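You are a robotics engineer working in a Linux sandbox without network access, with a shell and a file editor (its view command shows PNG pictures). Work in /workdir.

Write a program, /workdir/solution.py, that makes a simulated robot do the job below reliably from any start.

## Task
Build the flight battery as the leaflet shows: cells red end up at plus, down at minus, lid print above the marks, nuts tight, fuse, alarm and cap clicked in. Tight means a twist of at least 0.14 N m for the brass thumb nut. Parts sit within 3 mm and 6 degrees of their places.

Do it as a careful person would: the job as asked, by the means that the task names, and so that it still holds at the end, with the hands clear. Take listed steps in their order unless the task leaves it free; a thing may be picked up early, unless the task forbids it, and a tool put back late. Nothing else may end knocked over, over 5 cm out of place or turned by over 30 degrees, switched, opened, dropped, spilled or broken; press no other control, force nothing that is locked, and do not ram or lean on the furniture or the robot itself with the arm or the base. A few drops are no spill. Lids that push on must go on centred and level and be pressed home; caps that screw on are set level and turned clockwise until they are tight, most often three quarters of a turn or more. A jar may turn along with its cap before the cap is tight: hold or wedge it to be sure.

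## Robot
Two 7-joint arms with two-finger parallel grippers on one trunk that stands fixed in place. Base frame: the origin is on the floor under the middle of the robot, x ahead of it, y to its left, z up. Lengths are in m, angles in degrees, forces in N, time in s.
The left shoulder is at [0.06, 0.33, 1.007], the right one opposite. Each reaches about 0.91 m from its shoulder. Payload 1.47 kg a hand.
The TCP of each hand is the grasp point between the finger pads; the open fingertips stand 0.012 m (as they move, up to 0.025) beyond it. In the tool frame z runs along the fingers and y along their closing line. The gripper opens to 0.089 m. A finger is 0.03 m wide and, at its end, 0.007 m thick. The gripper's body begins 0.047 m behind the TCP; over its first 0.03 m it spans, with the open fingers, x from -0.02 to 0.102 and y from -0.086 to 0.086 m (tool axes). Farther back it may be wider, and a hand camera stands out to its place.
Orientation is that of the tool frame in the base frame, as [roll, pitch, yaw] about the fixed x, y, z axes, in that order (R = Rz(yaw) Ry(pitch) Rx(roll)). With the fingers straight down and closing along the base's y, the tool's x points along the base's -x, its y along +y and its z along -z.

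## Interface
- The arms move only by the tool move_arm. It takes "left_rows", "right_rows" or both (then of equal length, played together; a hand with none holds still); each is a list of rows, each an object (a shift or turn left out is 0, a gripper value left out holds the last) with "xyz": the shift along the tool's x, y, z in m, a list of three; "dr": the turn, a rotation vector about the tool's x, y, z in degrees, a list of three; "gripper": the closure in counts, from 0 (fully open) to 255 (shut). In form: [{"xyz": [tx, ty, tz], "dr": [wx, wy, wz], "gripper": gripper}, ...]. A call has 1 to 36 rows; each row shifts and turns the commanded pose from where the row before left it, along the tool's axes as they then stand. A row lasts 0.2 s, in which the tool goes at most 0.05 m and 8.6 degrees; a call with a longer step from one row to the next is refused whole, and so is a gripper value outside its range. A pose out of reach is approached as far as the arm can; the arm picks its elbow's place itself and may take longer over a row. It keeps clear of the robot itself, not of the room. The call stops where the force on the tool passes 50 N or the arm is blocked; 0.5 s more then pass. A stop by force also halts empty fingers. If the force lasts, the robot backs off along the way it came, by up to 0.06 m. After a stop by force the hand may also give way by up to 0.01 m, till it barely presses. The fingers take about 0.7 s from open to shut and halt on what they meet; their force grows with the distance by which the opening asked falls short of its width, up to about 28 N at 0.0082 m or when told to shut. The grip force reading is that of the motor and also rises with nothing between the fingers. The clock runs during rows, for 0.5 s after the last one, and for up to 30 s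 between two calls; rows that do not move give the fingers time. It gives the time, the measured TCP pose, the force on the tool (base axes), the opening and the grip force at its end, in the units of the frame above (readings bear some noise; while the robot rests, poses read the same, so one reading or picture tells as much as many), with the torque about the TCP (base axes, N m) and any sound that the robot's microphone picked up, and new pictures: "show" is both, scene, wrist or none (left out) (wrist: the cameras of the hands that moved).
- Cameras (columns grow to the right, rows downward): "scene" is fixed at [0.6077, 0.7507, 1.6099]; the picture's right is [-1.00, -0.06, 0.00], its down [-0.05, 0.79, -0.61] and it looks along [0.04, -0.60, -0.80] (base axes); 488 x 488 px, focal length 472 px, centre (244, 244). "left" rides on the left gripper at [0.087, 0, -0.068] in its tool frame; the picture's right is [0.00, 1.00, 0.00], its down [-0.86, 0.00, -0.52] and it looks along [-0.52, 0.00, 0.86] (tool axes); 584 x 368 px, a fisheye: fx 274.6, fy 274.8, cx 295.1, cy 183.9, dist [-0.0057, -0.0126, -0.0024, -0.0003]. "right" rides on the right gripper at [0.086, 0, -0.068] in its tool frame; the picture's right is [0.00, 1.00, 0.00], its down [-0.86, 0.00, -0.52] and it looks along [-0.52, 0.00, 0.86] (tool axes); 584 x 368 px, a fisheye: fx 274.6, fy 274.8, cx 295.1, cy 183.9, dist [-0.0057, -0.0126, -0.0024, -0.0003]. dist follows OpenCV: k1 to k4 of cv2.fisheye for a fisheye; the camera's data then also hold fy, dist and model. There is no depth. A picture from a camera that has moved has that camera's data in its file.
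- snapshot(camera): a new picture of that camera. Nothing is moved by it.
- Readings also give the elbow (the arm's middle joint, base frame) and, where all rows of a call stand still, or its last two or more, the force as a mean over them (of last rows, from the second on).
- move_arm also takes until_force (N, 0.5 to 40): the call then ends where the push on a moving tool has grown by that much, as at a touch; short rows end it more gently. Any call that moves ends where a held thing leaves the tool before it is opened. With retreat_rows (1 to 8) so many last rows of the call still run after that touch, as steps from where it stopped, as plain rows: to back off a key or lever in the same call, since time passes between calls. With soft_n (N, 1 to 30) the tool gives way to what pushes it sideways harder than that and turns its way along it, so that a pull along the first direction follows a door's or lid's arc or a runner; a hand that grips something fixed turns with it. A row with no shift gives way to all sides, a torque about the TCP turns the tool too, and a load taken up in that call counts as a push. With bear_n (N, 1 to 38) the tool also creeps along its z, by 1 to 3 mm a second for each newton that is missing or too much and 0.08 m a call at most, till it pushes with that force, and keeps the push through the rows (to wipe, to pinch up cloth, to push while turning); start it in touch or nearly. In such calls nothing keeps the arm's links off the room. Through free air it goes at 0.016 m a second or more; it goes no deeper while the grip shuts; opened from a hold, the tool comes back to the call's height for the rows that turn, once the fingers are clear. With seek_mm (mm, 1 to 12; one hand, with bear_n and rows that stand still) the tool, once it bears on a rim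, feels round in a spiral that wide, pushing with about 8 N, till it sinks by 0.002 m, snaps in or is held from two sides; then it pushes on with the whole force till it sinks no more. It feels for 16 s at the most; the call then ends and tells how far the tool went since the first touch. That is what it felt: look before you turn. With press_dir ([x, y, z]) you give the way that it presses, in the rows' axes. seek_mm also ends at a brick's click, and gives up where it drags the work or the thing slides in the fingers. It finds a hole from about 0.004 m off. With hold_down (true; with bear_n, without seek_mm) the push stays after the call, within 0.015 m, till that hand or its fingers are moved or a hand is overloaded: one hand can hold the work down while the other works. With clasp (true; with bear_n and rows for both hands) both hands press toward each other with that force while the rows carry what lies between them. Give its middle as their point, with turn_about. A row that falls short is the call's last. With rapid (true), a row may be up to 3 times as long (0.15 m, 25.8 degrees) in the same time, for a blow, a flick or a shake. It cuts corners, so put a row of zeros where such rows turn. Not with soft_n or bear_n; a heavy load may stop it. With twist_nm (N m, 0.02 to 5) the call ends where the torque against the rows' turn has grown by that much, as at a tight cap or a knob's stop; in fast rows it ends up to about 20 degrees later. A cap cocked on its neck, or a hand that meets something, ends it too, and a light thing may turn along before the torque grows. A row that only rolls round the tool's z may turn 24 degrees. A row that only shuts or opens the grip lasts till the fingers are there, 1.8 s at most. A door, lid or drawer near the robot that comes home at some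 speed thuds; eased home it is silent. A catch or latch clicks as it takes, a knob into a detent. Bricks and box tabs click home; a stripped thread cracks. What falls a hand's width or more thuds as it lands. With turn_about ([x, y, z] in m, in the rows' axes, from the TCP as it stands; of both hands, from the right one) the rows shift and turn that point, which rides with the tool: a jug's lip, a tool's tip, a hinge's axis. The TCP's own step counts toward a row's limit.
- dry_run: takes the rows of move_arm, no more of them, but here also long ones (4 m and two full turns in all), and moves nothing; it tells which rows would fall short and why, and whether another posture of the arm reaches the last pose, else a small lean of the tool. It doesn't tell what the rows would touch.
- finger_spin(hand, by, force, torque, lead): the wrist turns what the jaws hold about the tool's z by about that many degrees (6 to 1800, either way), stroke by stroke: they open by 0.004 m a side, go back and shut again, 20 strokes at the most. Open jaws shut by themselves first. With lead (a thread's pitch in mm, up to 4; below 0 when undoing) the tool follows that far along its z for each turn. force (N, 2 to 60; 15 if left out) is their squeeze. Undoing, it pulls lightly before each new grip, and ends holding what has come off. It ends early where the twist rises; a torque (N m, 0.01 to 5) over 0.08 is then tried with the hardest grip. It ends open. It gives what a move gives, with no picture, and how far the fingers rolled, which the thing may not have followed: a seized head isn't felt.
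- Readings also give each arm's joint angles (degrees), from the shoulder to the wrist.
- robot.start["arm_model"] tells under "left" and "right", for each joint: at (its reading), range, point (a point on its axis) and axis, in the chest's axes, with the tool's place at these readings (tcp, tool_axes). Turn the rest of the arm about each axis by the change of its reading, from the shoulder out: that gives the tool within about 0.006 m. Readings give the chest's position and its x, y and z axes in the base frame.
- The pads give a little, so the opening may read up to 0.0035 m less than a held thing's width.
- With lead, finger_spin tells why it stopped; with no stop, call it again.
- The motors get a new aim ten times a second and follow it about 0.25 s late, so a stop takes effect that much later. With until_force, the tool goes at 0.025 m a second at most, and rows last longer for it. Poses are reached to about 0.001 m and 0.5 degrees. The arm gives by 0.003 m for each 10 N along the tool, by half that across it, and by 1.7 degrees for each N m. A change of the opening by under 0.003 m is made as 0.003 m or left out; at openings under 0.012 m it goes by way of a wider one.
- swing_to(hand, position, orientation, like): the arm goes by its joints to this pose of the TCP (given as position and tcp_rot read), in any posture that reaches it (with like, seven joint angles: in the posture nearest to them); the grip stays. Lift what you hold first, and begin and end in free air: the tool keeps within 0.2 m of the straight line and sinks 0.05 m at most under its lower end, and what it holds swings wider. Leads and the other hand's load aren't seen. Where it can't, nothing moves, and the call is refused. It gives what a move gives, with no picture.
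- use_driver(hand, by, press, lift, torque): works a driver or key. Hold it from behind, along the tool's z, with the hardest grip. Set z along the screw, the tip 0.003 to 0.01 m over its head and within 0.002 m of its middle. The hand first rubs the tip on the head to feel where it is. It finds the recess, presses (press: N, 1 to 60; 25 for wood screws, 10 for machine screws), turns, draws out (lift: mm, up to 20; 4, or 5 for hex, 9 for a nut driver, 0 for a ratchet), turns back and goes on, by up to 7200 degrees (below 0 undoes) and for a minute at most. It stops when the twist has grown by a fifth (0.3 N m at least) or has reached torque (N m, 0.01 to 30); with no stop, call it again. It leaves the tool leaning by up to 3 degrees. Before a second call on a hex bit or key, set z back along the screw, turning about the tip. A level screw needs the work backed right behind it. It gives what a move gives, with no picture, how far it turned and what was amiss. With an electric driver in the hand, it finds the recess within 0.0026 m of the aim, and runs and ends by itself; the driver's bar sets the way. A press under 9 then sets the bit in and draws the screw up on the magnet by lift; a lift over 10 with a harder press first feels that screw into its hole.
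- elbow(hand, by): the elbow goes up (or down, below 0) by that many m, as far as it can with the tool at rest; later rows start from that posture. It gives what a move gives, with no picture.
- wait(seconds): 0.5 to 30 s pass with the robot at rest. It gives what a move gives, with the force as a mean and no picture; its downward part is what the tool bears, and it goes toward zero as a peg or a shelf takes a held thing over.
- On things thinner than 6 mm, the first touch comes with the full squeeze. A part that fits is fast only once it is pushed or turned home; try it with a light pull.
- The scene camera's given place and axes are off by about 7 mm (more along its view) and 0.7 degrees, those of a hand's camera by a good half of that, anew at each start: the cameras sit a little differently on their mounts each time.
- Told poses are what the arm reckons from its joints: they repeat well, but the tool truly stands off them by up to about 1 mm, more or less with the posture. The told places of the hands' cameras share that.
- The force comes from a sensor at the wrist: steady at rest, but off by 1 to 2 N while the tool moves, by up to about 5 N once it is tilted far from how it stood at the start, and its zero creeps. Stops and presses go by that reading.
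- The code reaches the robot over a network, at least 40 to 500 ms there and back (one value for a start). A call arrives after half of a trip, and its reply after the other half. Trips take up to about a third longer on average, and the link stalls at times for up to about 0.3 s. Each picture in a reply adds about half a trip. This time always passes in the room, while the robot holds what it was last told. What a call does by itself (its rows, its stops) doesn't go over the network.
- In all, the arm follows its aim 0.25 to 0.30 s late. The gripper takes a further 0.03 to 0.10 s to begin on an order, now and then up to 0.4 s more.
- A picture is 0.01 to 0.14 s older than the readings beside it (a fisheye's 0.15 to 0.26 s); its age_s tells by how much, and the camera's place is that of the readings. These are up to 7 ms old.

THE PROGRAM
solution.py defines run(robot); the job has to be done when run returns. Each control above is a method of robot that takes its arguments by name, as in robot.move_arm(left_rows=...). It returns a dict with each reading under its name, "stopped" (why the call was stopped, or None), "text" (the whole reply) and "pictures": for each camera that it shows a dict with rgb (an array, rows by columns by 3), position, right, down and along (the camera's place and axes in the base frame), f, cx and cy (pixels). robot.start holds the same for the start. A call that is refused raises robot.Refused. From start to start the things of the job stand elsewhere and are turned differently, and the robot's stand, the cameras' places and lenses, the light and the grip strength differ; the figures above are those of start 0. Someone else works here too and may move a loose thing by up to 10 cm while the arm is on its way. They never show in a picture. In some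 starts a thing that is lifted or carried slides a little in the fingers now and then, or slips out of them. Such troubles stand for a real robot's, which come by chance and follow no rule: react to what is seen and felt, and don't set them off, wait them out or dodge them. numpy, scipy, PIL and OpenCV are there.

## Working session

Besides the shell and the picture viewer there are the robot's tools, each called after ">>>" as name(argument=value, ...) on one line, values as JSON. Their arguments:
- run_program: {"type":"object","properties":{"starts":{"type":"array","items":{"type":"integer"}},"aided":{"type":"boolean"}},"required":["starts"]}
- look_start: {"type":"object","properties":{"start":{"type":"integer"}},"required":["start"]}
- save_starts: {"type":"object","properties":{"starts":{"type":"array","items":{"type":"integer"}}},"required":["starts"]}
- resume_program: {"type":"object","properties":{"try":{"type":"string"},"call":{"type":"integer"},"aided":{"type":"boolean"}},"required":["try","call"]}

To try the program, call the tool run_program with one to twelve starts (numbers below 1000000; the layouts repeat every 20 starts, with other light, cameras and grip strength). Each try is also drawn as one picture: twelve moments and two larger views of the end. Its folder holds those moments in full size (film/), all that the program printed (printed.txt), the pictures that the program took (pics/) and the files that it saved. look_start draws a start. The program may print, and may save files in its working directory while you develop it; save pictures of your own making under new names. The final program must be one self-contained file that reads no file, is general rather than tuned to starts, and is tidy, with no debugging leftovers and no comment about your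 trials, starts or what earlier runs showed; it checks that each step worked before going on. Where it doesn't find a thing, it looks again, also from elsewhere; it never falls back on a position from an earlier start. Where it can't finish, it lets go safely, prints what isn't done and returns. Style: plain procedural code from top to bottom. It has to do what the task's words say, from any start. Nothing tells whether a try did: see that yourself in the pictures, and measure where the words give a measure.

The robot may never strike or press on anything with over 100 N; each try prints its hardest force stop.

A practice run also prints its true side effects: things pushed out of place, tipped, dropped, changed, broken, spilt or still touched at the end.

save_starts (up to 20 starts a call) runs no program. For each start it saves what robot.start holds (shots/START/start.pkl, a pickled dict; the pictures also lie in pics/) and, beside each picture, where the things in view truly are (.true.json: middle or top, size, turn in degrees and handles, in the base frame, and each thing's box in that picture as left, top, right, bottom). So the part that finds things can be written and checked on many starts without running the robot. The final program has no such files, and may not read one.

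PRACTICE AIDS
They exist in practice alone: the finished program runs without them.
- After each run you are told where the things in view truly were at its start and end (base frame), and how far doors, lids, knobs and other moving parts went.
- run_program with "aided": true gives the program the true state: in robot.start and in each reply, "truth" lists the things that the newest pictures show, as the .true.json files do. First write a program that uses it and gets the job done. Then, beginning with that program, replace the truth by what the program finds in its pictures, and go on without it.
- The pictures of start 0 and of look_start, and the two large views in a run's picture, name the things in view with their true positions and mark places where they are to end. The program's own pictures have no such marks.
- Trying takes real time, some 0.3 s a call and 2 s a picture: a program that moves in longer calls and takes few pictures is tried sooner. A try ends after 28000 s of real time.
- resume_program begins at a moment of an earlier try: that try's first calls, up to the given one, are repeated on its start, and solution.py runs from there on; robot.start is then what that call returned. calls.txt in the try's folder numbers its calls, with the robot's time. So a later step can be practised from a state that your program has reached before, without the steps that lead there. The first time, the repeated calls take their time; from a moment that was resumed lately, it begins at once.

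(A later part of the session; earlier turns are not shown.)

```bash
cd /workdir/dev; cat src/a_geometry.py src/b_shapes.py
```

```text
"""Builds the flight battery: finds each part with the hand cameras, then fits it."""
from functools import lru_cache
from itertools import product

import cv2
import numpy as np
from scipy import ndimage
from scipy.spatial.transform import Rotation

MM = 0.001
DEGREE = np.pi / 180
TABLE = 0.740
X, Y, Z = np.eye(3)
HANDS = ("left", "right")
OTHER = {"left": "right", "right": "left"}

readings = {}  # the robot's latest readings
aims = {}      # each hand's commanded pose, where it is known better than from the readings
holding = {}   # for a hand that holds something: the thing, its pose in the tool frame and the grip
mounts = {}    # each camera's offset from its told place
whites = {}    # how each camera sees the table's grey
things = []    # all that has been found


class Setback(Exception):
    """A step that has not worked."""


def require(outcome, trouble):
    if not outcome:
        raise Setback(trouble)
    return outcome


# ---------------------------------------------------------------- poses

def unit(v):
    return v / (np.linalg.norm(v, axis=-1, keepdims=True) + 1e-12)


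def turn(axis, degrees):
    return cv2.Rodrigues(unit(np.array(axis, float)) * degrees * DEGREE)[0]


def turn_vector(rotation):
    return Rotation.from_matrix(rotation).as_rotvec()


def angle_between(a, b):
    return np.degrees(np.arccos(np.clip(np.dot(unit(a), unit(b)), -1, 1)))


def turn_onto(a, b):
    """The shortest turn that takes direction a onto direction b."""
    axis = np.cross(a, b)
    return turn(axis if np.linalg.norm(axis) > 1e-9 else np.cross(a, X + 0.01 * Y), angle_between(a, b))


def frame(position=(0, 0, 0), rotation=np.eye(3)):
    pose = np.eye(4)
    pose[:3, :3], pose[:3, 3] = rotation, position
    return pose


def inverse(pose):
    return frame(-pose[:3, :3].T @ pose[:3, 3], pose[:3, :3].T)


def carry(pose, points):
    return points @ pose[:3, :3].T + pose[:3, 3]


def shifted(pose, shift):
    return frame(pose[:3, 3] + shift, pose[:3, :3])


def twisted(twists):
    """Poses from twists: a shift and a rotation vector each."""
    flat = np.reshape(twists, (-1, 6))
    poses = np.tile(np.eye(4), (len(flat), 1, 1))
    poses[:, :3, :3], poses[:, :3, 3] = Rotation.from_rotvec(flat[:, 3:]).as_matrix(), flat[:, :3]
    return poses.reshape(np.shape(twists)[:-1] + (4, 4))


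def twist_between(start, end):
    """The twist, in the start's own axes, that leads to the end."""
    step = inverse(start) @ end
    return np.r_[step[:3, 3], turn_vector(step[:3, :3])]


def spread(mm, degrees):
    return np.r_[np.broadcast_to(mm, 3) * MM, np.broadcast_to(degrees, 3) * DEGREE]


# ---------------------------------------------------------------- bodies made of blocks

def box(colour, x, y, z):
    """A block given by its ranges in mm; one number stands for a range about zero."""
    spans = np.array([(-s, s) if np.isscalar(s) else sorted(s) for s in (x, y, z)], float) * MM
    return {"colour": colour, "round": False, "mid": spans.mean(1), "half": np.ptp(spans, axis=1) / 2}


def slab(colour, middle, half, z):
    """A block given by its middle and half sizes in plan."""
    return box(colour, *[(m - h, m + h) for m, h in zip(middle, half)], z)


def rod(colour, x, radius, z):
    """An upright cylinder on the x axis."""
    return {**slab(colour, (x, 0), (radius, radius), z), "round": True}


def mirrored(axis, *blocks):
    return [{**block, "mid": block["mid"] * flip} for block in blocks for flip in (1, 1 - 2 * axis)]


def distance_to(block, points):
    """Signed distance from points to a block's surface."""
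    a, b, c = (np.abs(points[..., k] - block["mid"][k]) - block["half"][k] for k in range(3))
    if block["round"]:
        a = np.hypot(a + block["half"][0], b + block["half"][1]) - block["half"][0]
        b = np.minimum(a, 0)
    outside = np.sqrt(np.maximum(a, 0) ** 2 + np.maximum(b, 0) ** 2 + np.maximum(c, 0) ** 2)
    return outside + np.minimum(np.maximum(np.maximum(a, b), c), 0)


def block_at(blocks, points):
    """Index of the block that fills each point, or -1; a hole cuts the blocks before it."""
    found = np.full(points.shape[:-1], -1)
    for index, block in enumerate(blocks):
        found[distance_to(block, points) < 0] = -1 if block["colour"] == "hole" else index
    return found


def passage(block, eye, rays):
    """How far along the rays a block begins and ends."""
    start, half = (eye - block["mid"]).astype(np.float32), block["half"].astype(np.float32)
    middle, reach = -start[:, None] / rays, half[:, None] / np.abs(rays)
    if not block["round"]:
        return (middle - reach).max(0), (middle + reach).min(0)
    flat = rays[0] ** 2 + rays[1] ** 2
    nearest = -(start[0] * rays[0] + start[1] * rays[1]) / flat
    miss = (start[0] * rays[1] - start[1] * rays[0]) ** 2 / flat
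    chord = np.sqrt(np.maximum(half[0] ** 2 - miss, 0) / flat)
    return np.maximum(middle[2] - reach[2], nearest - chord), np.minimum(middle[2] + reach[2], nearest + chord)


def cast(blocks, eye, rays):
    """The distance to the first surface that each unit ray meets, and that block's index or -1."""
    rays = np.ascontiguousarray(np.where(np.abs(rays) < 1e-7, 1e-7, rays).T, np.float32)
    passages = [passage(block, eye, rays) for block in blocks]
    holes = [(k, *passages[k]) for k, block in enumerate(blocks) if block["colour"] == "hole"]
    depth, found = np.full(rays.shape[1], np.inf, np.float32), np.full(rays.shape[1], -1)
    for index, (block, (enter, leave)) in enumerate(zip(blocks, passages)):
        if block["colour"] != "hole":
            for _, begin, end in 2 * [hole for hole in holes if hole[0] > index]:
                enter = np.where((begin - 0.01 * MM < enter) & (enter < end), end, enter)
            hit = (enter > 0) & (enter < leave - 0.01 * MM) & (enter < depth + 0.01 * MM)
            depth[hit], found[hit] = enter[hit], index
    return depth, found


def steps_across(half, spacing):
    count = max(1, round(2 * half / spacing))
    return (np.arange(count) + 0.5) / count * 2 - 1


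def outwards(radius, spacing):
    angles = np.pi * steps_across(max(np.pi * radius, 4 * spacing), spacing)
    return np.c_[np.cos(angles), np.sin(angles), 0 * angles]


def rim_samples(block, spacing):
    """Rows of (place in block units, normal of one face, normal of the other) along a block's edges."""
    if block["round"]:
        return [(out + end, out, end) for out in outwards(block["half"][0], spacing) for end in (Z, -Z)]
    return [(t * along + a + b, a, b)
            for k, (along, one, other) in enumerate(((X, Y, Z), (Y, Z, X), (Z, X, Y)))
            for t in steps_across(block["half"][k], spacing) for a in (one, -one) for b in (other, -other)]


def edge_samples(blocks, spacing):
    """Points and tangents of the outer edges and colour borders of a body."""
    colours = np.array([block["colour"] for block in blocks] + ["hole"])
    points, tangents = [], []
    for index, block in enumerate(blocks):
        place, one, other = np.array(rim_samples(block, spacing)).transpose(1, 0, 2)
        at = block["mid"] + place * block["half"]
        around = np.array([block_at(blocks, at + 0.2 * MM * (a * one + b * other))
                           for a in (-1, 1) for b in (-1, 1)])
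        filled = (around >= 0).sum(0)
        mixed = ((around >= 0) & (colours[around] != block["colour"])).any(0)
        if block["colour"] == "hole":
            keep = filled == 1
        else:
            keep = (around[0] == index) & ((filled == 1) | (mixed & (filled < 4)))
        points.append(at[keep])
        tangents.append(np.cross(one, other)[keep])
    return np.concatenate(points), np.concatenate(tangents)


def outline_samples(shape, eye):
    """The edge samples of a body, with the flanks of its cylinders as the eye sees them."""
    points, tangents = ([part] for part in shape["edges"])
    for block in shape["blocks"]:
        towards = (eye - block["mid"]) * [1, 1, 0]
        cosine = block["half"][0] / (np.linalg.norm(towards) + 1e-9)
        if block["round"] and block["colour"] != "hole" and cosine < 1 and block["half"][2] > MM:
            heights = steps_across(block["half"][2], shape["spacing"])[:, None] * block["half"][2] * Z
            for side in (-1, 1):
                out = cosine * unit(towards) + side * np.sqrt(1 - cosine ** 2) * np.cross(Z, unit(towards))
                points.append(block["mid"] + out * block["half"][0] + heights)
                tangents.append(np.tile(Z, (len(heights), 1)))
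    return np.concatenate(points), np.concatenate(tangents)


def face_samples(block, spacing):
    """Rows of (place in block units, normal scaled by the area it stands for) on a block's faces."""
    half, rows = block["half"], []
    if block["round"]:
        around, heights = outwards(half[0], spacing), steps_across(half[2], spacing)
        area = 4 * np.pi * half[0] * half[2] / len(around) / len(heights)
        rows += [(out + t * Z, out * area) for out in around for t in heights]
    for i, j, k in [(0, 1, 2)] if block["round"] else [(0, 1, 2), (1, 2, 0), (2, 0, 1)]:
        cells = list(product(steps_across(half[i], spacing), steps_across(half[j], spacing)))
        area, axes = 4 * half[i] * half[j] / len(cells), np.eye(3)
        rows += [(a * axes[i] + b * axes[j] + side * axes[k], side * axes[k] * area)
                 for a, b in cells for side in (-1, 1) if not block["round"] or np.hypot(a, b) < 1]
    return rows


def surface_samples(blocks, spacing):
    """Points, area-scaled normals and colours of a body's outer faces, sorted by colour."""
    points, normals, colours = [], [], []
    for index, block in sorted(enumerate(blocks), key=lambda item: item[1]["colour"]):
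        place, normal = np.array(face_samples(block, spacing)).transpose(1, 0, 2)
        at = block["mid"] + place * block["half"]
        under, over = (block_at(blocks, at + side * 0.1 * MM * unit(normal)) for side in (-1, 1))
        keep = (over < 0) & (under == index)
        points += list(at[keep])
        normals += list(normal[keep])
        colours += [block["colour"]] * keep.sum()
    return np.array(points), np.array(normals), np.array(colours)


# ---------------------------------------------------------------- the parts
# Sizes are in mm. Each part's x runs along the pack, y across it and z up, as it is fitted.
# The base's marks face -y and begin with plus at -x.

WELLS = [-62.5 + 25 * k for k in range(6)]
WINDOWS = (-50, 0, 50)
STUD = 89
SOCKETS = {"fuse": -41.5, "alarm": -0.6, "cap": 38.5}
BLOCKS = {
    "base": [box("orange", 99, 21, (0, 18)), *mirrored(X, box("orange", (75, 99), 21, (18, 55))),
             *[rod("hole", x, 10.9, (6, 18)) for x in WELLS], *mirrored(Y, box("hole", 80, (14.4, 18), (7, 55))),
             *mirrored(X, rod("steel", STUD, 2, (55, 106)), rod("steel", STUD, 2.4, (106, 119.5)))],
    "studs": mirrored(X, rod("steel", STUD, 2.4, (106, 119.5))),
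    "cell": [rod("blue", 0, 10.5, (0, 61)), rod("red", 0, 10.5, (61, 69.5)),
             rod("steel", 0, 4.5, (69, 70)), rod("steel", 0, 9, (0, 0.5))],
    "grid": [box("slate", 77, 14, (0, 10)), *mirrored(X, box("slate", (77, 99), 14, (0, 25))),
             *[slab("hole", (x, 0), (21.5, 7.5), (0, 10)) for x in WINDOWS],
             *mirrored(X, rod("hole", STUD, 2.7, (0, 25)))],
    "link": [box("orange", 21, 7, (0, 1.2)), box("red", 9, 2.8, (1.2, 16))],
    "panel": [box("lime", 79, 1.5, (0, 89))],
    "lid": [box("orange", 99, 21, (0, 12)), *mirrored(X, rod("hole", STUD, 2.7, (0, 12))),
            *[slab(colour, (SOCKETS[plug], 0), half, (12, 20)) for plug, outer, rim, slot in
              (("fuse", "black", (15.7, 4), (13, 1)), ("alarm", "white", (12, 5.9), (8.8, 2.4)),
               ("cap", "yellow", (10, 6), (7.3, 3))) for colour, half in ((outer, rim), ("hole", slot))]],
    "nut": [rod("brass", 0, 10, (4.5, 15)), rod("brass", 0, 6.3, (0, 4.5)), rod("hole", 0, 2.6, (0, 15))],
    "fuse": [box("green", 14.5, 4, (0, 20)), *mirrored(X, box("steel", (4.4, 12.5), 0.5, (-7.6, 0)))],
    "alarm": [box("black", 11.8, 6.8, (0, 19.6)), box("white", 8.6, 2, (-6.2, 0)),
              *mirrored(X, rod("white", 5.8, 4.3, (19.6, 21.4)))],
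    "cap": [box("yellow", 9.3, 5, (0, 16)), box("yellow", 6.8, 2.4, (-7, 0))],
    "tray": [box("wood", 125, 145, (0, 8)),
             *[slab(colour, (x, -68), (a - wall, b - wall), (8, 16))
               for x, a, b in ((75, 17.6, 5.4), (0, 11.6, 7.6), (-75, 13.3, 7))
               for colour, wall in (("wood", 0), ("hole", 4.1))]],
    "rack": [box("wood", 110, 145, (0, 8)),
             *[slab(colour, middle, (half, half), (8, 18)) for middle in product((-60, 0, 60), (-110, -45))
               for colour, half in (("wood", 15.6), ("hole", 11.9))],
             *[slab(colour, (0, y), half, (8, 20)) for y in (46.5, 118)
               for colour, half in (("wood", (86, 7.4)), ("hole", (80.5, 2.2)))]],
}
BOARDS = ("tray", "rack")
KEY_COLOURS = {"link": "red"}  # what shows a part from afar, where that isn't its first block


def tip_at(width):
    """How far the fingertips stand beyond the TCP at an opening."""
    return np.sqrt(0.055 ** 2 - (width / 2 - 0.0089) ** 2) - 0.031


def finger_blocks(width):
    pad, tip = width / 2 / MM + 0.15, tip_at(width) / MM
    return mirrored(Y, box("black", (-15.5, 12.2), (pad, pad + 1.6), (tip - 38, tip)),
                    box("black", 15, (pad + 1.6, pad + 6.9), (tip - 39, tip - 1.2)),
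                    box("black", 7, (pad + 6.9, pad + 13.8), (tip - 39, tip - 10.3)))


def hand_blocks(width):
    """The gripper with its linkage and camera, in the tool frame."""
    pad, tip = width / 2 / MM, tip_at(width) / MM
    linkage = mirrored(Y, box("black", 17, (pad + 1, pad + 19), (tip - 50, tip - 33)),
                       box("black", 17, (pad / 2, pad + 34), (tip - 62, tip - 44)),
                       box("black", 17, (pad / 4, min(pad + 50, 87)), (-85, tip - 54)))
    return finger_blocks(width) + linkage + [
        box("black", (-24, 30), 54, (-100, -47)), box("black", 40, 54, (-165, -100)),
        box("black", (-63, -30), 30, (-122, -78)), box("black", (30, 90), 18, (-130, -90)),
        box("black", (70, 118), 24, (-102, -56))]


def body_of(blocks, spacing):
    edges = edge_samples(blocks, spacing)
    middle = (edges[0].min(0) + edges[0].max(0)) / 2
    corners = [block["mid"] + block["half"] * np.array(place) for block in blocks if block["colour"] != "hole"
               for place in ([out + end for out in outwards(1, 0.4) for end in (Z, -Z)] if block["round"]
                             else product((-1, 1), repeat=3))]
    return {"blocks": blocks, "spacing": spacing, "edges": edges, "middle": middle,
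            "corners": np.r_[corners, edges[0][::7]],
            "half": np.ptp(edges[0], axis=0) / 2, "radius": np.linalg.norm(edges[0] - middle, axis=1).max()}


@lru_cache(maxsize=None)
def hand_shape(width_mm):
    shape = body_of(hand_blocks(width_mm * MM), 12 * MM)
    return {**shape, "skin": np.r_[shape["corners"], shape["edges"][0]]}


def sphere_directions(count):
    heights = steps_across(1, 2 / count)
    angles, radii = np.arange(count) * np.pi * (3 - np.sqrt(5)), np.sqrt(1 - heights ** 2)
    return np.c_[radii * np.cos(angles), radii * np.sin(angles), heights]


SIGHTS = sphere_directions(120)


@lru_cache(maxsize=None)
def shape_of(kind):
    """A part's blocks and samples, with the area that each sample shows toward each line of sight."""
    blocks = BLOCKS[kind]
    size = np.sqrt(np.prod(np.sort(2 * blocks[0]["half"])[1:]))
    shape = body_of(blocks, np.clip(size / 30, 1 * MM, 3 * MM))
    points, normals, colours = surface_samples(blocks, min(size / 11, 12 * MM))
    areas = []
    for sight in SIGHTS:
        rays = points - shape["middle"] - sight
        free = cast(blocks, shape["middle"] + sight, unit(rays))[0] > np.linalg.norm(rays, axis=1) - MM
        areas.append(np.maximum(normals @ sight, 0) * free)
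    skin = np.r_[surface_samples(blocks, min(size / 8, 8 * MM))[0], edge_samples(blocks, 3 * MM)[0]]
    return {**shape, "points": points.astype(np.float32), "colours": colours, "skin": skin,
            "areas": np.array(areas, np.float32) / np.sum(areas, axis=1).mean()}


def new_thing(kind, pose):
    return {"kind": kind, "shape": shape_of(kind), "pose": pose}


def middle_of(thing):
    return carry(thing["pose"], thing["shape"]["middle"])


def is_small(thing):
    return thing["shape"]["radius"] < 0.06


def all_but(*left_out):
    return [thing for thing in things if not any(thing is other for other in left_out)]
```

```bash
cd /workdir/dev; cat src/c_vision.py
```

```text
# ---------------------------------------------------------------- pictures

# Against the table's grey: log red/green, log blue/green, their spreads, least and most brightness.
COLOURS = {
    "table": (0.0, 0.0, 0.04, 0.05, 0.76, 1.15), "wood": (0.21, -0.36, 0.04, 0.08, 0.65, 1.55),
    "orange": (0.5, -0.53, 0.09, 0.14, 0.4, 1.8), "red": (1.0, -0.1, 0.2, 0.12, 0.65, 1.7),
    "brass": (0.26, -0.88, 0.06, 0.17, 0.55, 1.3), "yellow": (0.26, -1.08, 0.05, 0.2, 1.15, 2.0),
    "lime": (0.02, -0.56, 0.05, 0.13, 0.6, 1.8), "green": (-0.6, -0.58, 0.15, 0.11, 0.5, 1.4),
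    "blue": (-0.4, 0.35, 0.17, 0.11, 0.45, 1.5), "slate": (0.0, 0.02, 0.05, 0.06, 0.25, 0.68),
    "black": (0.0, -0.01, 0.06, 0.08, 0.0, 0.45), "steel": (0.0, 0.0, 0.06, 0.07, 1.12, 2.0),
    "white": (0.04, -0.06, 0.06, 0.07, 1.1, 2.2),
}
NAMES = list(COLOURS)
WORTH = 120  # edge points err alike, so a body counts for no more than this many in one picture
CROSS = cv2.getStructuringElement(cv2.MORPH_CROSS, (3, 3))


def project(view, points):
    """Pixels of points given in the camera's frame."""
    x, y, z = points[..., 0], points[..., 1], points[..., 2]
    fx, fy, cx, cy, *dist = view["lens"]
    off = np.sqrt(x * x + y * y) + 1e-9
    angle = np.arctan2(off, z)
    square = angle * angle
    scale = angle / off * (1 + square * (dist[0] + square * (dist[1] + square * (dist[2] + square * dist[3]))))
    return np.stack([cx + fx * x * scale, cy + fy * y * scale], -1).astype(points.dtype)


def pixels_of(view, points):
    return project(view, carry(inverse(view["camera"]), points))


def in_picture(view, pixels, border=4):
    limit = np.array(view["rgb"].shape[1::-1]) - 1 - border
    return (((pixels > border) & (pixels < limit)).all(-1)
            & (np.linalg.norm(pixels - view["lens"][2:4], axis=-1) < view["lens"][0] - border))


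def sample(image, pixels, how=cv2.INTER_LINEAR):
    return cv2.remap(image, np.asarray(pixels, np.float32), None, how)


@lru_cache(maxsize=None)
def coarse_rays(lens, size):
    """The rays of a picture at half its size, in the camera's frame."""
    rows, columns = np.mgrid[0.5:size[0]:2, 0.5:size[1]:2]
    x, y = (columns - lens[2]) / lens[0], (rows - lens[3]) / lens[1]
    angle = off = np.hypot(x, y) + 1e-9
    for _ in range(8):
        angle = off / np.polyval([*lens[:3:-1], 1], angle ** 2)
    return np.dstack([x / off * np.sin(angle), y / off * np.sin(angle), np.cos(angle)]).astype(np.float32)


def hand_thing(hand):
    return {"kind": "hand", "shape": hand_shape(round(readings[hand + "_gripper_width"] / MM)), "pose": tool(hand)}


def tool(hand):
    rotation = Rotation.from_euler("xyz", readings[hand + "_tcp_rot"], degrees=True).as_matrix()
    return frame(readings[hand + "_position"], rotation)


def view_from(hand, picture):
    axes = Rotation.from_matrix(np.transpose([picture["right"], picture["down"], picture["along"]])).as_matrix()
    own = hand_thing(hand)
    own["shape"] = {**own["shape"], "blocks": own["shape"]["blocks"][:-4]}
    return {"rgb": np.asarray(picture["rgb"]), "hands": [own, hand_thing(OTHER[hand])], "hand": hand,
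            "width": readings[hand + "_gripper_width"],
            "lens": tuple(map(float, (picture["f"], picture["fy"], picture["cx"], picture["cy"], *picture["dist"]))),
            "camera": frame(picture["position"], axes) @ mounts.get(hand, np.eye(4))}


def table_grey(view):
    """The colour of the bare table, from the plain pixels whose rays end on it."""
    rays = coarse_rays(view["lens"], view["rgb"].shape[:2]) @ view["camera"][:3, :3].T
    spots = view["camera"][:3, 3] + rays * (TABLE - view["camera"][2, 3]) / np.minimum(rays[..., 2:], -1e-3)
    rgb = view["rgb"][::2, ::2].astype(np.float32)
    plain = (np.abs(spots[..., :2] - (0.7, 0)) < (0.2, 0.6)).all(-1) & (np.ptp(rgb, axis=2) < 0.25 * rgb.max(2))
    plain &= rgb[..., 1] > 0.6 * np.percentile(rgb[..., 1], 70)
    if plain.mean() > 0.08:
        whites[view["hand"]] = np.median(rgb[plain], axis=0)
    return whites.get(view["hand"], np.full(3, 110, np.float32))


def likeness(view):
    """For each colour, how like it each pixel is, from 0 to 255."""
    if "likeness" not in view:
        rgb = cv2.GaussianBlur(view["rgb"].astype(np.float32), (0, 0), 0.6) / table_grey(view)
        red, green, blue = np.log(np.moveaxis(rgb, 2, 0) + 0.1)
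        light = np.log(rgb.max(2) + 0.01)
        layers = []
        for warm, cool, warm_spread, cool_spread, least, most in COLOURS.values():
            beyond = np.clip(light, float(np.log(least + 0.01)), float(np.log(most))) - light
            square = ((red - green - warm) / warm_spread) ** 2 + ((blue - green - cool) / cool_spread) ** 2
            layers.append((255 / (1 + (square + (beyond / 0.06) ** 2) / 8) ** 4).astype(np.uint8))
        view["likeness"] = np.array(layers)
    return view["likeness"]


def paint(view, thing):
    """Adds a thing to what a picture is expected to show."""
    eye, shape = inverse(thing["pose"]) @ view["camera"], thing["shape"]
    points = carry(inverse(eye), shape["edges"][0])
    pixels = project(view, points[points[:, 2] > 0]) / 2
    if len(pixels):
        (left, top), (right, bottom) = np.maximum([pixels.min(0) - 2, pixels.max(0) + 3], 0).astype(int)
        rays, label, depth = (image[top:bottom, left:right] for image in (
            coarse_rays(view["lens"], view["rgb"].shape[:2]), view["label"], view["depth"]))
        far, found = (a.reshape(depth.shape) for a in
                      cast(shape["blocks"], eye[:3, 3], rays.reshape(-1, 3) @ eye[:3, :3].T))
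        nearer = far < depth
        depth[nearer] = (far + 0.02 * (found == 0) * (thing["kind"] in BOARDS))[nearer]
        label[nearer] = np.array([NAMES.index(b["colour"]) if b["colour"] != "hole" else 0
                                  for b in shape["blocks"]])[found[nearer]]


def expect(views, known):
    """Sets what the pictures should show with only the known things there."""
    for view in views:
        inside = in_picture(view, project(view, coarse_rays(view["lens"], view["rgb"].shape[:2])))
        view["label"], view["depth"] = np.zeros(inside.shape, np.uint8), np.float32(2) * inside
        for thing in known + view["hands"]:
            paint(view, thing)


def evidence(view, colours):
    """How much better each colour explains the pixels than the known things do, and those things' distances."""
    like = likeness(view)
    label, depth = (cv2.resize(view[name], like.shape[:0:-1], interpolation=cv2.INTER_NEAREST)
                    for name in ("label", "depth"))
    known = np.maximum(np.take_along_axis(like, label[None], 0)[0], like[0]).astype(np.float32)
    gains = []
    for colour in colours:
        own, rival = like[NAMES.index(colour)], known if colour == "wood" else np.maximum(known, like[1]) + 3
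        gain = (own - rival) / (own + rival + 5)
        # Blur takes about a pixel off each coloured patch.
        gains.append(gain if colour in ("slate", "black", "wood") else cv2.dilate(gain, CROSS))
    return gains, depth


# ---------------------------------------------------------------- finding parts by their colours

def blocked(eye, points, others, slack=MM):
    """Which points the other things hide from the eye."""
    rays, far = unit(points - eye), np.linalg.norm(points - eye, axis=1)
    hidden = np.zeros(len(points), bool)
    for other in others:
        offset, back = middle_of(other) - eye, inverse(other["pose"])
        near = np.linalg.norm(offset - rays * np.clip(rays @ offset, 0, far)[:, None], axis=1)
        near = near < other["shape"]["radius"]
        if near.any():
            depth = cast(other["shape"]["blocks"], carry(back, eye), rays[near] @ back[:3, :3].T)[0]
            hidden[near] |= depth < far[near] - slack
    return hidden


def likely_spots(kind, views, count, near=None, within=None):
    """The places over the table where a kind's colour shows unexplained in most pictures."""
    shape = shape_of(kind)
    colour = KEY_COLOURS.get(kind, shape["blocks"][0]["colour"])
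    step = 4 * MM
    plan = np.moveaxis(np.mgrid[0.46:0.925:step, -0.66:0.66:step], 0, -1).astype(np.float32)
    allowed = True if near is None else np.linalg.norm(plan - near[:2], axis=-1) < within
    heights = {"cell": (13, 40), "panel": (6, 52), "base": (20,)}.get(kind, (5, 10, 15))
    points = np.stack([np.dstack([plan, np.full(plan.shape[:2], TABLE + h * MM, np.float32)]) for h in heights])
    total, seen = np.zeros((2,) + points.shape[:-1], np.float32)
    for view in views:
        (gain,), depth = evidence(view, [colour])
        for layer, spots in enumerate(carry(inverse(view["camera"]).astype(np.float32), points)):
            pixels = project(view, spots)
            visible = sample(depth, pixels, cv2.INTER_NEAREST) > np.linalg.norm(spots, axis=-1)
            total[layer] += sample(gain, pixels) * visible
            seen[layer] += visible
    blur = np.clip(0.3 * shape["radius"] / step, 1, 14) if kind != "cell" else 1.5
    strength = np.maximum(total / (seen + 0.5), 0)
    strength = ndimage.gaussian_filter(strength, (0, blur, blur)) * allowed
    peaks = np.argwhere((strength == ndimage.maximum_filter(strength, (3, 5, 5))) & (strength > 0.1 * strength.max()))
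    return [points[tuple(peak)] for peak in sorted(peaks, key=lambda peak: -strength[tuple(peak)])[:count]]


def views_of(views, spot, radius):
    """The nearest few pictures that show a place."""
    usable = [view for view in views if in_picture(view, pixels_of(view, spot), -radius / 2 / MM)]
    return sorted(usable, key=lambda view: np.linalg.norm(view["camera"][:3, 3] - spot))[:4]


def scorer(shape, usable, spot):
    """A function that gives, for poses near the spot, the picture area explained and the area shown."""
    colours, starts = np.unique(shape["colours"], return_index=True)
    layers = [evidence(view, colours) for view in usable]

    def score(poses):
        explained, shown = np.zeros((2, len(poses)))
        for view, (gains, depth) in zip(usable, layers):
            seen = (inverse(view["camera"]) @ poses).astype(np.float32)
            points = shape["points"] @ seen[:, :3, :3].transpose(0, 2, 1) + seen[:, None, :3, 3]
            middles = seen[:, :3, :3] @ shape["middle"] + seen[:, :3, 3]
            sights = (-np.einsum("nij,ni->nj", seen[:, :3, :3], middles) @ SIGHTS.T).argmax(1)
            pixels, far = project(view, points), np.sqrt(np.einsum("...i,...i", points, points))
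            areas = shape["areas"][sights] * (sample(depth, pixels, cv2.INTER_NEAREST) > far - 2 * MM)
            areas *= (float(np.linalg.norm(view["camera"][:3, 3] - spot)) / far) ** 2
            for gain, first, last in zip(gains, starts, [*starts[1:], None]):
                explained += (sample(gain, pixels[:, first:last]) * areas[:, first:last]).sum(1)
            shown += areas.sum(1)
        return explained / max(len(usable), 1), shown / max(len(usable), 1)
    return score


def height_of(shape, poses):
    """How far each pose holds a body above the table and the boards; below 0 where it sinks in."""
    points = shape["corners"] @ poses[..., :3, :3].swapaxes(-1, -2) + poses[..., None, :3, 3]
    heights = points[..., 2] - TABLE
    for board in things:
        if board["kind"] in BOARDS and board["shape"] is not shape:
            plate = distance_to(board["shape"]["blocks"][0], carry(inverse(board["pose"]), points))
            heights = np.minimum(heights, plate)
    return heights.min(-1)


def climb(shape, merit, poses, steps, free=(1, 1, 1, 1, 1, 1)):
    """Improves each pose by trial steps along and about its axes; gives the poses best first."""
    levers = np.sqrt((shape["half"] ** 2).sum() - shape["half"] ** 2)
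    moves = np.diag(np.r_[1, 1, 1, 1.3 / levers])[np.array(free, bool)]
    pivot, rows = frame(shape["middle"]), np.arange(len(poses))
    merits = merit(poses)
    for step in steps:
        trials = poses[:, None] @ (pivot @ twisted(np.r_[moves, -moves] * step) @ inverse(pivot))
        found = merit(trials.reshape(-1, 4, 4)).reshape(len(poses), -1)
        ahead, behind = np.hsplit(found, 2)
        bend = np.maximum(2 * merits[:, None] - ahead - behind, 1e-6)
        joint = poses @ pivot @ twisted(np.clip((ahead - behind) / 2 / bend, -1, 1) @ moves * step) @ inverse(pivot)
        trials = np.concatenate([trials, joint[:, None], poses[:, None]], 1)
        found = np.c_[found, merit(joint), merits]
        poses, merits = trials[rows, found.argmax(1)], found.max(1)
    return poses[np.argsort(-merits)]


def ways_up(kind):
    """Directions in a part's frame that may point up as it lies."""
    if kind in (*BOARDS, "base"):
        return [Z]
    if kind in ("cell", "nut"):
        return [turn(Y, angle) @ Z for angle in range(0, 181, 30)]
    ups = [up for up in product((-1, 0, 1), repeat=3) if any(up) and (up[1], up[0]) >= (0, 0)]
    if kind in ("lid", "grid", "panel"):
        return [np.array(up, float) for up in (*ups, (0, -1, 0)) if np.abs(up).sum() == 1 and not up[0]]
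    return unit(np.array(ups, float))


def sameness(kind, one, other):
    """How far apart two poses of a part are, in m, where turns that leave it as it looks don't count."""
    shape = shape_of(kind)
    axes = [Z] if kind in ("cell", "nut") else [X, Y] if kind == "panel" else [X, Z]
    cosines = [(one[:3, :3] @ axis) @ (other[:3, :3] @ axis) for axis in axes]
    cosines = [c if axis is Z or kind in (*BOARDS, "base", "lid") else abs(c) for c, axis in zip(cosines, axes)]
    apart = np.linalg.norm(carry(one, shape["middle"]) - carry(other, shape["middle"]))
    return apart + np.arccos(np.clip(min(cosines), -1, 1)) * shape["radius"]


def distinct(kind, poses, count):
    kept = []
    for pose in poses:
        if len(kept) < count and all(sameness(kind, pose, other) > 5 * MM for other in kept):
            kept.append(pose)
    return np.array(kept)


def flipped(shape, pose, axis, degrees):
    return pose @ frame(shape["middle"], turn(axis, degrees)) @ frame(-shape["middle"])


def thing_near(kind, views, spot):
    """The resting thing near the spot that explains the pictures' colours and edges best."""
    shape = shape_of(kind)
    views = views_of(views, spot, shape["radius"])
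    score = scorer(shape, views, spot)
    planar, long = kind in (*BOARDS, "base"), shape["radius"] > 0.06
    free = (1, 1, 0, 0, 0, 1) if planar else (1, 1, 1, 1, 1, kind not in ("cell", "nut"))

    def merit(poses):
        height = 0 if planar else height_of(shape, poses) / MM
        return score(poses)[0] - 0.03 * np.maximum(-height - 1, 0) - 0.025 * np.clip(height - 1.5, 0, 8)

    seeds = []
    for up in ways_up(kind):
        poses = np.array([frame(spot, turn(Z, yaw) @ turn_onto(up, Z)) for yaw in range(0, 360, 12)])
        poses = poses @ frame(-shape["middle"])
        poses[:, 2, 3] += TABLE + (0 if planar else 4 * MM) - carry(poses[0], shape["edges"][0])[:, 2].min()
        merits = merit(poses)
        peaks = np.flatnonzero((merits >= np.roll(merits, 1)) & (merits >= np.roll(merits, -1)))
        seeds += list(poses[peaks[np.argsort(-merits[peaks])[:4 if planar else 2]]])
    step = np.clip(0.15 * shape["radius"], 2.5 * MM, 12 * MM)
    poses = distinct(kind, climb(shape, merit, np.array(seeds), step * np.array([1, 1, 0.7]), free), 7)
    poses = climb(shape, merit, poses, np.geomspace(0.7 * step, 1.2 * MM, 6), free)
    if long:
        variants = [poses[0] @ frame(X * shift * MM) for shift in (-50, -25, 25, 50)]
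    else:
        variants = [flipped(shape, poses[0], *way) for way in ((Z, 180), (X, 180), (Y, 90), (Y, -90))]
    poses = climb(shape, merit, np.r_[poses, variants], np.array([3, 2, 1.5, 1, 0.7, 0.5]) * MM, free)
    poses = distinct(kind, poses, 3 if planar else 6)
    doubt = spread((8, 8, 0.3), (0.2, 0.2, 4)) if planar else spread(3, 8)
    reaches = (12, 9, 6, 4, 3, 2) if long else (4, 3, 2, 1.5)

    def sharpened(pose):
        thing = new_thing(kind, pose)
        (good, count), = measure([[thing]], views, [doubt], reaches=reaches)
        (explained,), (shown,) = score(thing["pose"][None])
        upright = thing["pose"][2, 2] > 0.96
        return {**thing, "match": explained / (shown + 0.05), "fit": good / (count + 10), "edges": count,
                "merit": merit(thing["pose"][None])[0] + 0.1 * upright}

    merits = merit(poses)
    found = [sharpened(pose) for pose in poses[merits >= merits[0] - 0.25]]
    if kind in (*BOARDS, "lid"):
        found += [sharpened(flipped(shape, thing["pose"], Z, 180)) for thing in found[:2]]
    most = max(thing["edges"] for thing in found) + 10
    for thing in found:
        thing["merit"] += (2 * thing["fit"] - 0.8) * thing["edges"] / most
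    return max(found, key=lambda thing: thing["merit"])


def search(kind, views, near=None, within=None, tries=3):
    """The best unexplained thing of a kind in the pictures, or None."""
    found = []
    for spot in likely_spots(kind, views, tries, near, within):
        thing = thing_near(kind, views, spot)
        if thing["match"] > 0.55 and thing["fit"] > 0.7:
            return thing
        if thing["match"] > 0.2 and thing["fit"] > 0.25:
            found.append(thing)
    return max(found, key=lambda thing: thing["merit"], default=None)


# ---------------------------------------------------------------- measuring by edges

def edge_lines(view, camera, points, tangents):
    """For edge points in the base frame: their pixels, the picture's directions across them, and how many
    pixels they go that way as they move along each axis."""
    back = inverse(camera)
    pixels = project(view, carry(back, points))
    slopes = np.stack([project(view, carry(back, points + 1e-5 * axis)) - pixels for axis in (X, Y, Z)], -1) / 1e-5
    across = unit(np.einsum("nij,nj->ni", slopes, tangents))[:, ::-1] * (-1, 1)
    return pixels, across, np.einsum("ni,nij->nj", across, slopes)


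def rises(view, pixels, across, steps):
    """How the colour changes at steps across each edge point."""
    line = pixels[:, None] + across[:, None] * np.r_[steps[0] - 0.5, steps, steps[-1] + 0.5][:, None]
    corner = np.clip(line.min((0, 1)) - 5, 0, np.array(view["rgb"].shape[1::-1]) - 8).astype(int)
    right, bottom = np.maximum(line.max((0, 1)) + 6, corner + 8).astype(int)
    image = cv2.GaussianBlur(view["rgb"][corner[1]:bottom, corner[0]:right].astype(np.float32), (0, 0), 0.6)
    along = across[:, None, ::-1] * (1, -1)
    profile = sum(sample(image, line - corner + side * along, cv2.INTER_CUBIC) for side in (-0.7, 0.7)) / 2
    return profile[:, 2:] - profile[:, :-2]


def likely_offsets(view, thing, eye, points, lines, reach):
    """The edge points' offsets under the one shift of a thing that puts its colours on the right sides of them."""
    pixels, across, slopes = lines
    steps, back, blocks = np.arange(-reach - 4, reach + 4.1, 0.5), inverse(thing["pose"]), thing["shape"]["blocks"]
    names = np.array([NAMES.index(block["colour"]) if block["colour"] != "hole" else -1 for block in blocks] + [-1])
    sides = [names[cast(blocks, carry(back, eye), unit(points + side * unit(slopes) - eye) @ back[:3, :3].T)[1]]
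             for side in (-0.6 * MM, 0.6 * MM)]
    votes = 0.06 * np.sqrt(np.minimum(np.linalg.norm(rises(view, pixels, across, steps), axis=2), 60))
    for sign, colours in zip((-1, 1), sides):
        for colour in set(colours[(sides[0] != sides[1]) & (colours >= 0)]):
            rows = (colours == colour) & (sides[0] != sides[1])
            like = sample(likeness(view)[colour], pixels[rows, None] + across[rows, None] * steps[:, None])
            like = np.minimum(like / 80, 1)
            votes[rows] += sign * ndimage.correlate1d(like, np.sign(np.arange(-8, 9)) / 8, mode="nearest")
    shifts = np.mgrid[-7:8, -7:8, -7:8].reshape(3, -1) / 7
    shifts = shifts[:, np.linalg.norm(shifts, axis=0) <= 1]
    offsets = np.clip(slopes @ shifts * reach / np.median(np.linalg.norm(slopes, axis=1)), -reach - 4, reach + 4)
    met = np.take_along_axis(votes, np.round(2 * (offsets - steps[0])).astype(int), 1).mean(0)
    return offsets[:, (met - 0.04 * (shifts ** 2).sum(0)).argmax()]


def edge_offsets(view, lines, reach, likely=0, outward=None):
    """How many pixels across each edge point the picture's edge lies, and the weight of that. With outward,
    only steps from dark to light that way count."""
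    pixels, across, slopes = lines
    pixels, steps = pixels + across * np.reshape(likely, (-1, 1)), np.arange(-reach - 0.5, reach + 0.6, 0.5)
    rise = rises(view, pixels, across, steps)
    if outward is None:
        rise = np.linalg.norm(rise, axis=2)
    else:
        rise = np.maximum(rise.sum(2) * np.sign((slopes * outward).sum(1))[:, None], 0)
    before, at, after, steps = rise[:, :-2], rise[:, 1:-1], rise[:, 2:], steps[1:-1]
    merit = np.sqrt(at) * (at >= before) * (at >= after) * np.exp(-(steps / reach) ** 2)
    peak = np.arange(len(pixels)), merit.argmax(1)
    offsets = steps[peak[1]] + ((before - after) / 4 / np.minimum(before - 2 * at + after, -1e-6))[peak]
    weights = np.clip((at[peak] - 3) / 15, 0, 1) * (merit[peak] > 0) * in_picture(view, pixels, reach + 3)
    return likely + offsets, weights / (1 + (4 * offsets / reach) ** 2) * (2 / reach) ** 2


def twist_terms(pose, points, slopes):
    """The slopes with a twist of the pose that carries the points."""
    local = slopes @ pose[:3, :3]
    return np.c_[local, np.cross(carry(inverse(pose), points), local)]


def visible_edges(thing, eye, others):
    points, tangents = outline_samples(thing["shape"], carry(inverse(thing["pose"]), eye))
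    points, tangents = carry(thing["pose"], points), tangents @ thing["pose"][:3, :3].T
    keep = ~blocked(eye, points, [thing]) & (np.abs((unit(points - eye) * tangents).sum(1)) < 0.95)
    points, tangents = points[keep], tangents[keep]
    aside = unit(np.cross(tangents, points - eye)) * 0.8 * MM
    keep = ~blocked(eye, np.r_[points + aside, points - aside], others, 3 * MM).reshape(2, -1).any(0)
    return points[keep], tangents[keep]


def measure(groups, views, doubts, view_doubts=None, reaches=(4, 3, 2, 2, 1.5), axes=None):
    """Fits rigid groups of things to the pictures' edges, each camera being free to shift a little. A doubt is a
    group's spread along and about the given axes, else the base's. The first thing of a group counts most;
    for each of those it gives how many edge points fit, and of how many."""
    origins = [frame(middle_of(group[0]), rotation) for group, rotation in zip(groups, axes or [np.eye(3)] * len(groups))]
    members = [(i, thing, inverse(origins[i]) @ thing["pose"]) for i, group in enumerate(groups) for thing in group]
    origins += [view["camera"] for view in views]
    stiffness = np.concatenate([*doubts, *(view_doubts or [spread(0.4, 0.1)] * len(views))]) ** -2.0
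    twists = np.zeros((len(origins), 6))
    for reach in reaches:
        poses = origins @ twisted(twists)
        matrix, pull = np.diag(stiffness), -stiffness * twists.ravel()
        fits = np.zeros((len(groups), 2))
        for (i, thing, _), (j, view) in product(members, enumerate(views, len(groups))):
            first, eye = thing is groups[i][0], poses[j][:3, 3]
            if reach > 4 and not first:
                continue
            points, tangents = visible_edges(thing, eye, all_but(thing) + view["hands"])
            inside = in_picture(view, project(view, carry(inverse(poses[j]), points)), 6)
            points, tangents = points[inside], tangents[inside]
            if len(points):
                lines = edge_lines(view, poses[j], points, tangents)
                likely = likely_offsets(view, thing, eye, points, lines, reach) if reach > 4 else 0
                offsets, weights = edge_offsets(view, lines, min(reach, 4), likely)
                fits[i] += np.multiply(first, (((weights > 0.05) & (np.abs(offsets) < 0.8)).sum(), len(points)))
                weights = weights * WORTH / (WORTH + len(points)) * (1 if first else 0.3)
                terms = np.c_[twist_terms(poses[i], points, lines[2]), -twist_terms(poses[j], points, lines[2])]
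                columns = np.r_[6 * i:6 * i + 6, 6 * j:6 * j + 6]
                matrix[np.ix_(columns, columns)] += terms.T @ (terms * weights[:, None])
                pull[columns] += terms.T @ (weights * offsets)
        twists += np.linalg.solve(matrix, pull).reshape(-1, 6)
        for i, thing, offset in members:
            thing["pose"] = origins[i] @ twisted(twists[i]) @ offset
    for view, twist in zip(views, twists[len(groups):]):
        view["refined"] = view["camera"] @ twisted(twist)
    return fits


def calibrate(hand, views):
    """Finds how a camera sits on its mount from the outline of its own fingers at several openings."""
    stiffness, twist = spread(3.5, 0.25) ** -2.0, np.zeros(6)
    for reach in (28, 20, 14, 10, 6, 4, 3, 2, 2, 1.5, 1.5):
        matrix, pull, fits = np.diag(stiffness), -stiffness * twist, []
        for view in views:
            blocks, pose, camera = finger_blocks(view["width"]), view["hands"][0]["pose"], view["camera"] @ twisted(twist)
            points, tangents = edge_samples(blocks, MM)
            eye = carry(inverse(pose), camera[:3, 3])
            aside = unit(np.cross(tangents, points - eye)) * 0.5 * MM
            one, other = (cast(blocks, eye, unit(points + side * aside - eye))[1] >= 0 for side in (-1, 1))
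            keep = (one != other) & (points[:, 2] > tip_at(view["width"]) - 24 * MM)
            outward = (aside * np.where(one, 1, -1)[:, None])[keep] @ pose[:3, :3].T
            points, tangents = carry(pose, points[keep]), tangents[keep] @ pose[:3, :3].T
            lines = edge_lines(view, camera, points, tangents)
            offsets, weights = edge_offsets(view, lines, reach, outward=outward)
            terms = -twist_terms(camera, points, lines[2])
            matrix += terms.T @ (terms * weights[:, None])
            pull += terms.T @ (weights * offsets)
            fits += list((weights > 0.05) & (np.abs(offsets) < 0.8))
        twist += np.linalg.solve(matrix, pull)
    if np.mean(fits) > 0.6:
        mounts[hand] = twisted(twist)
    return hand in mounts
```

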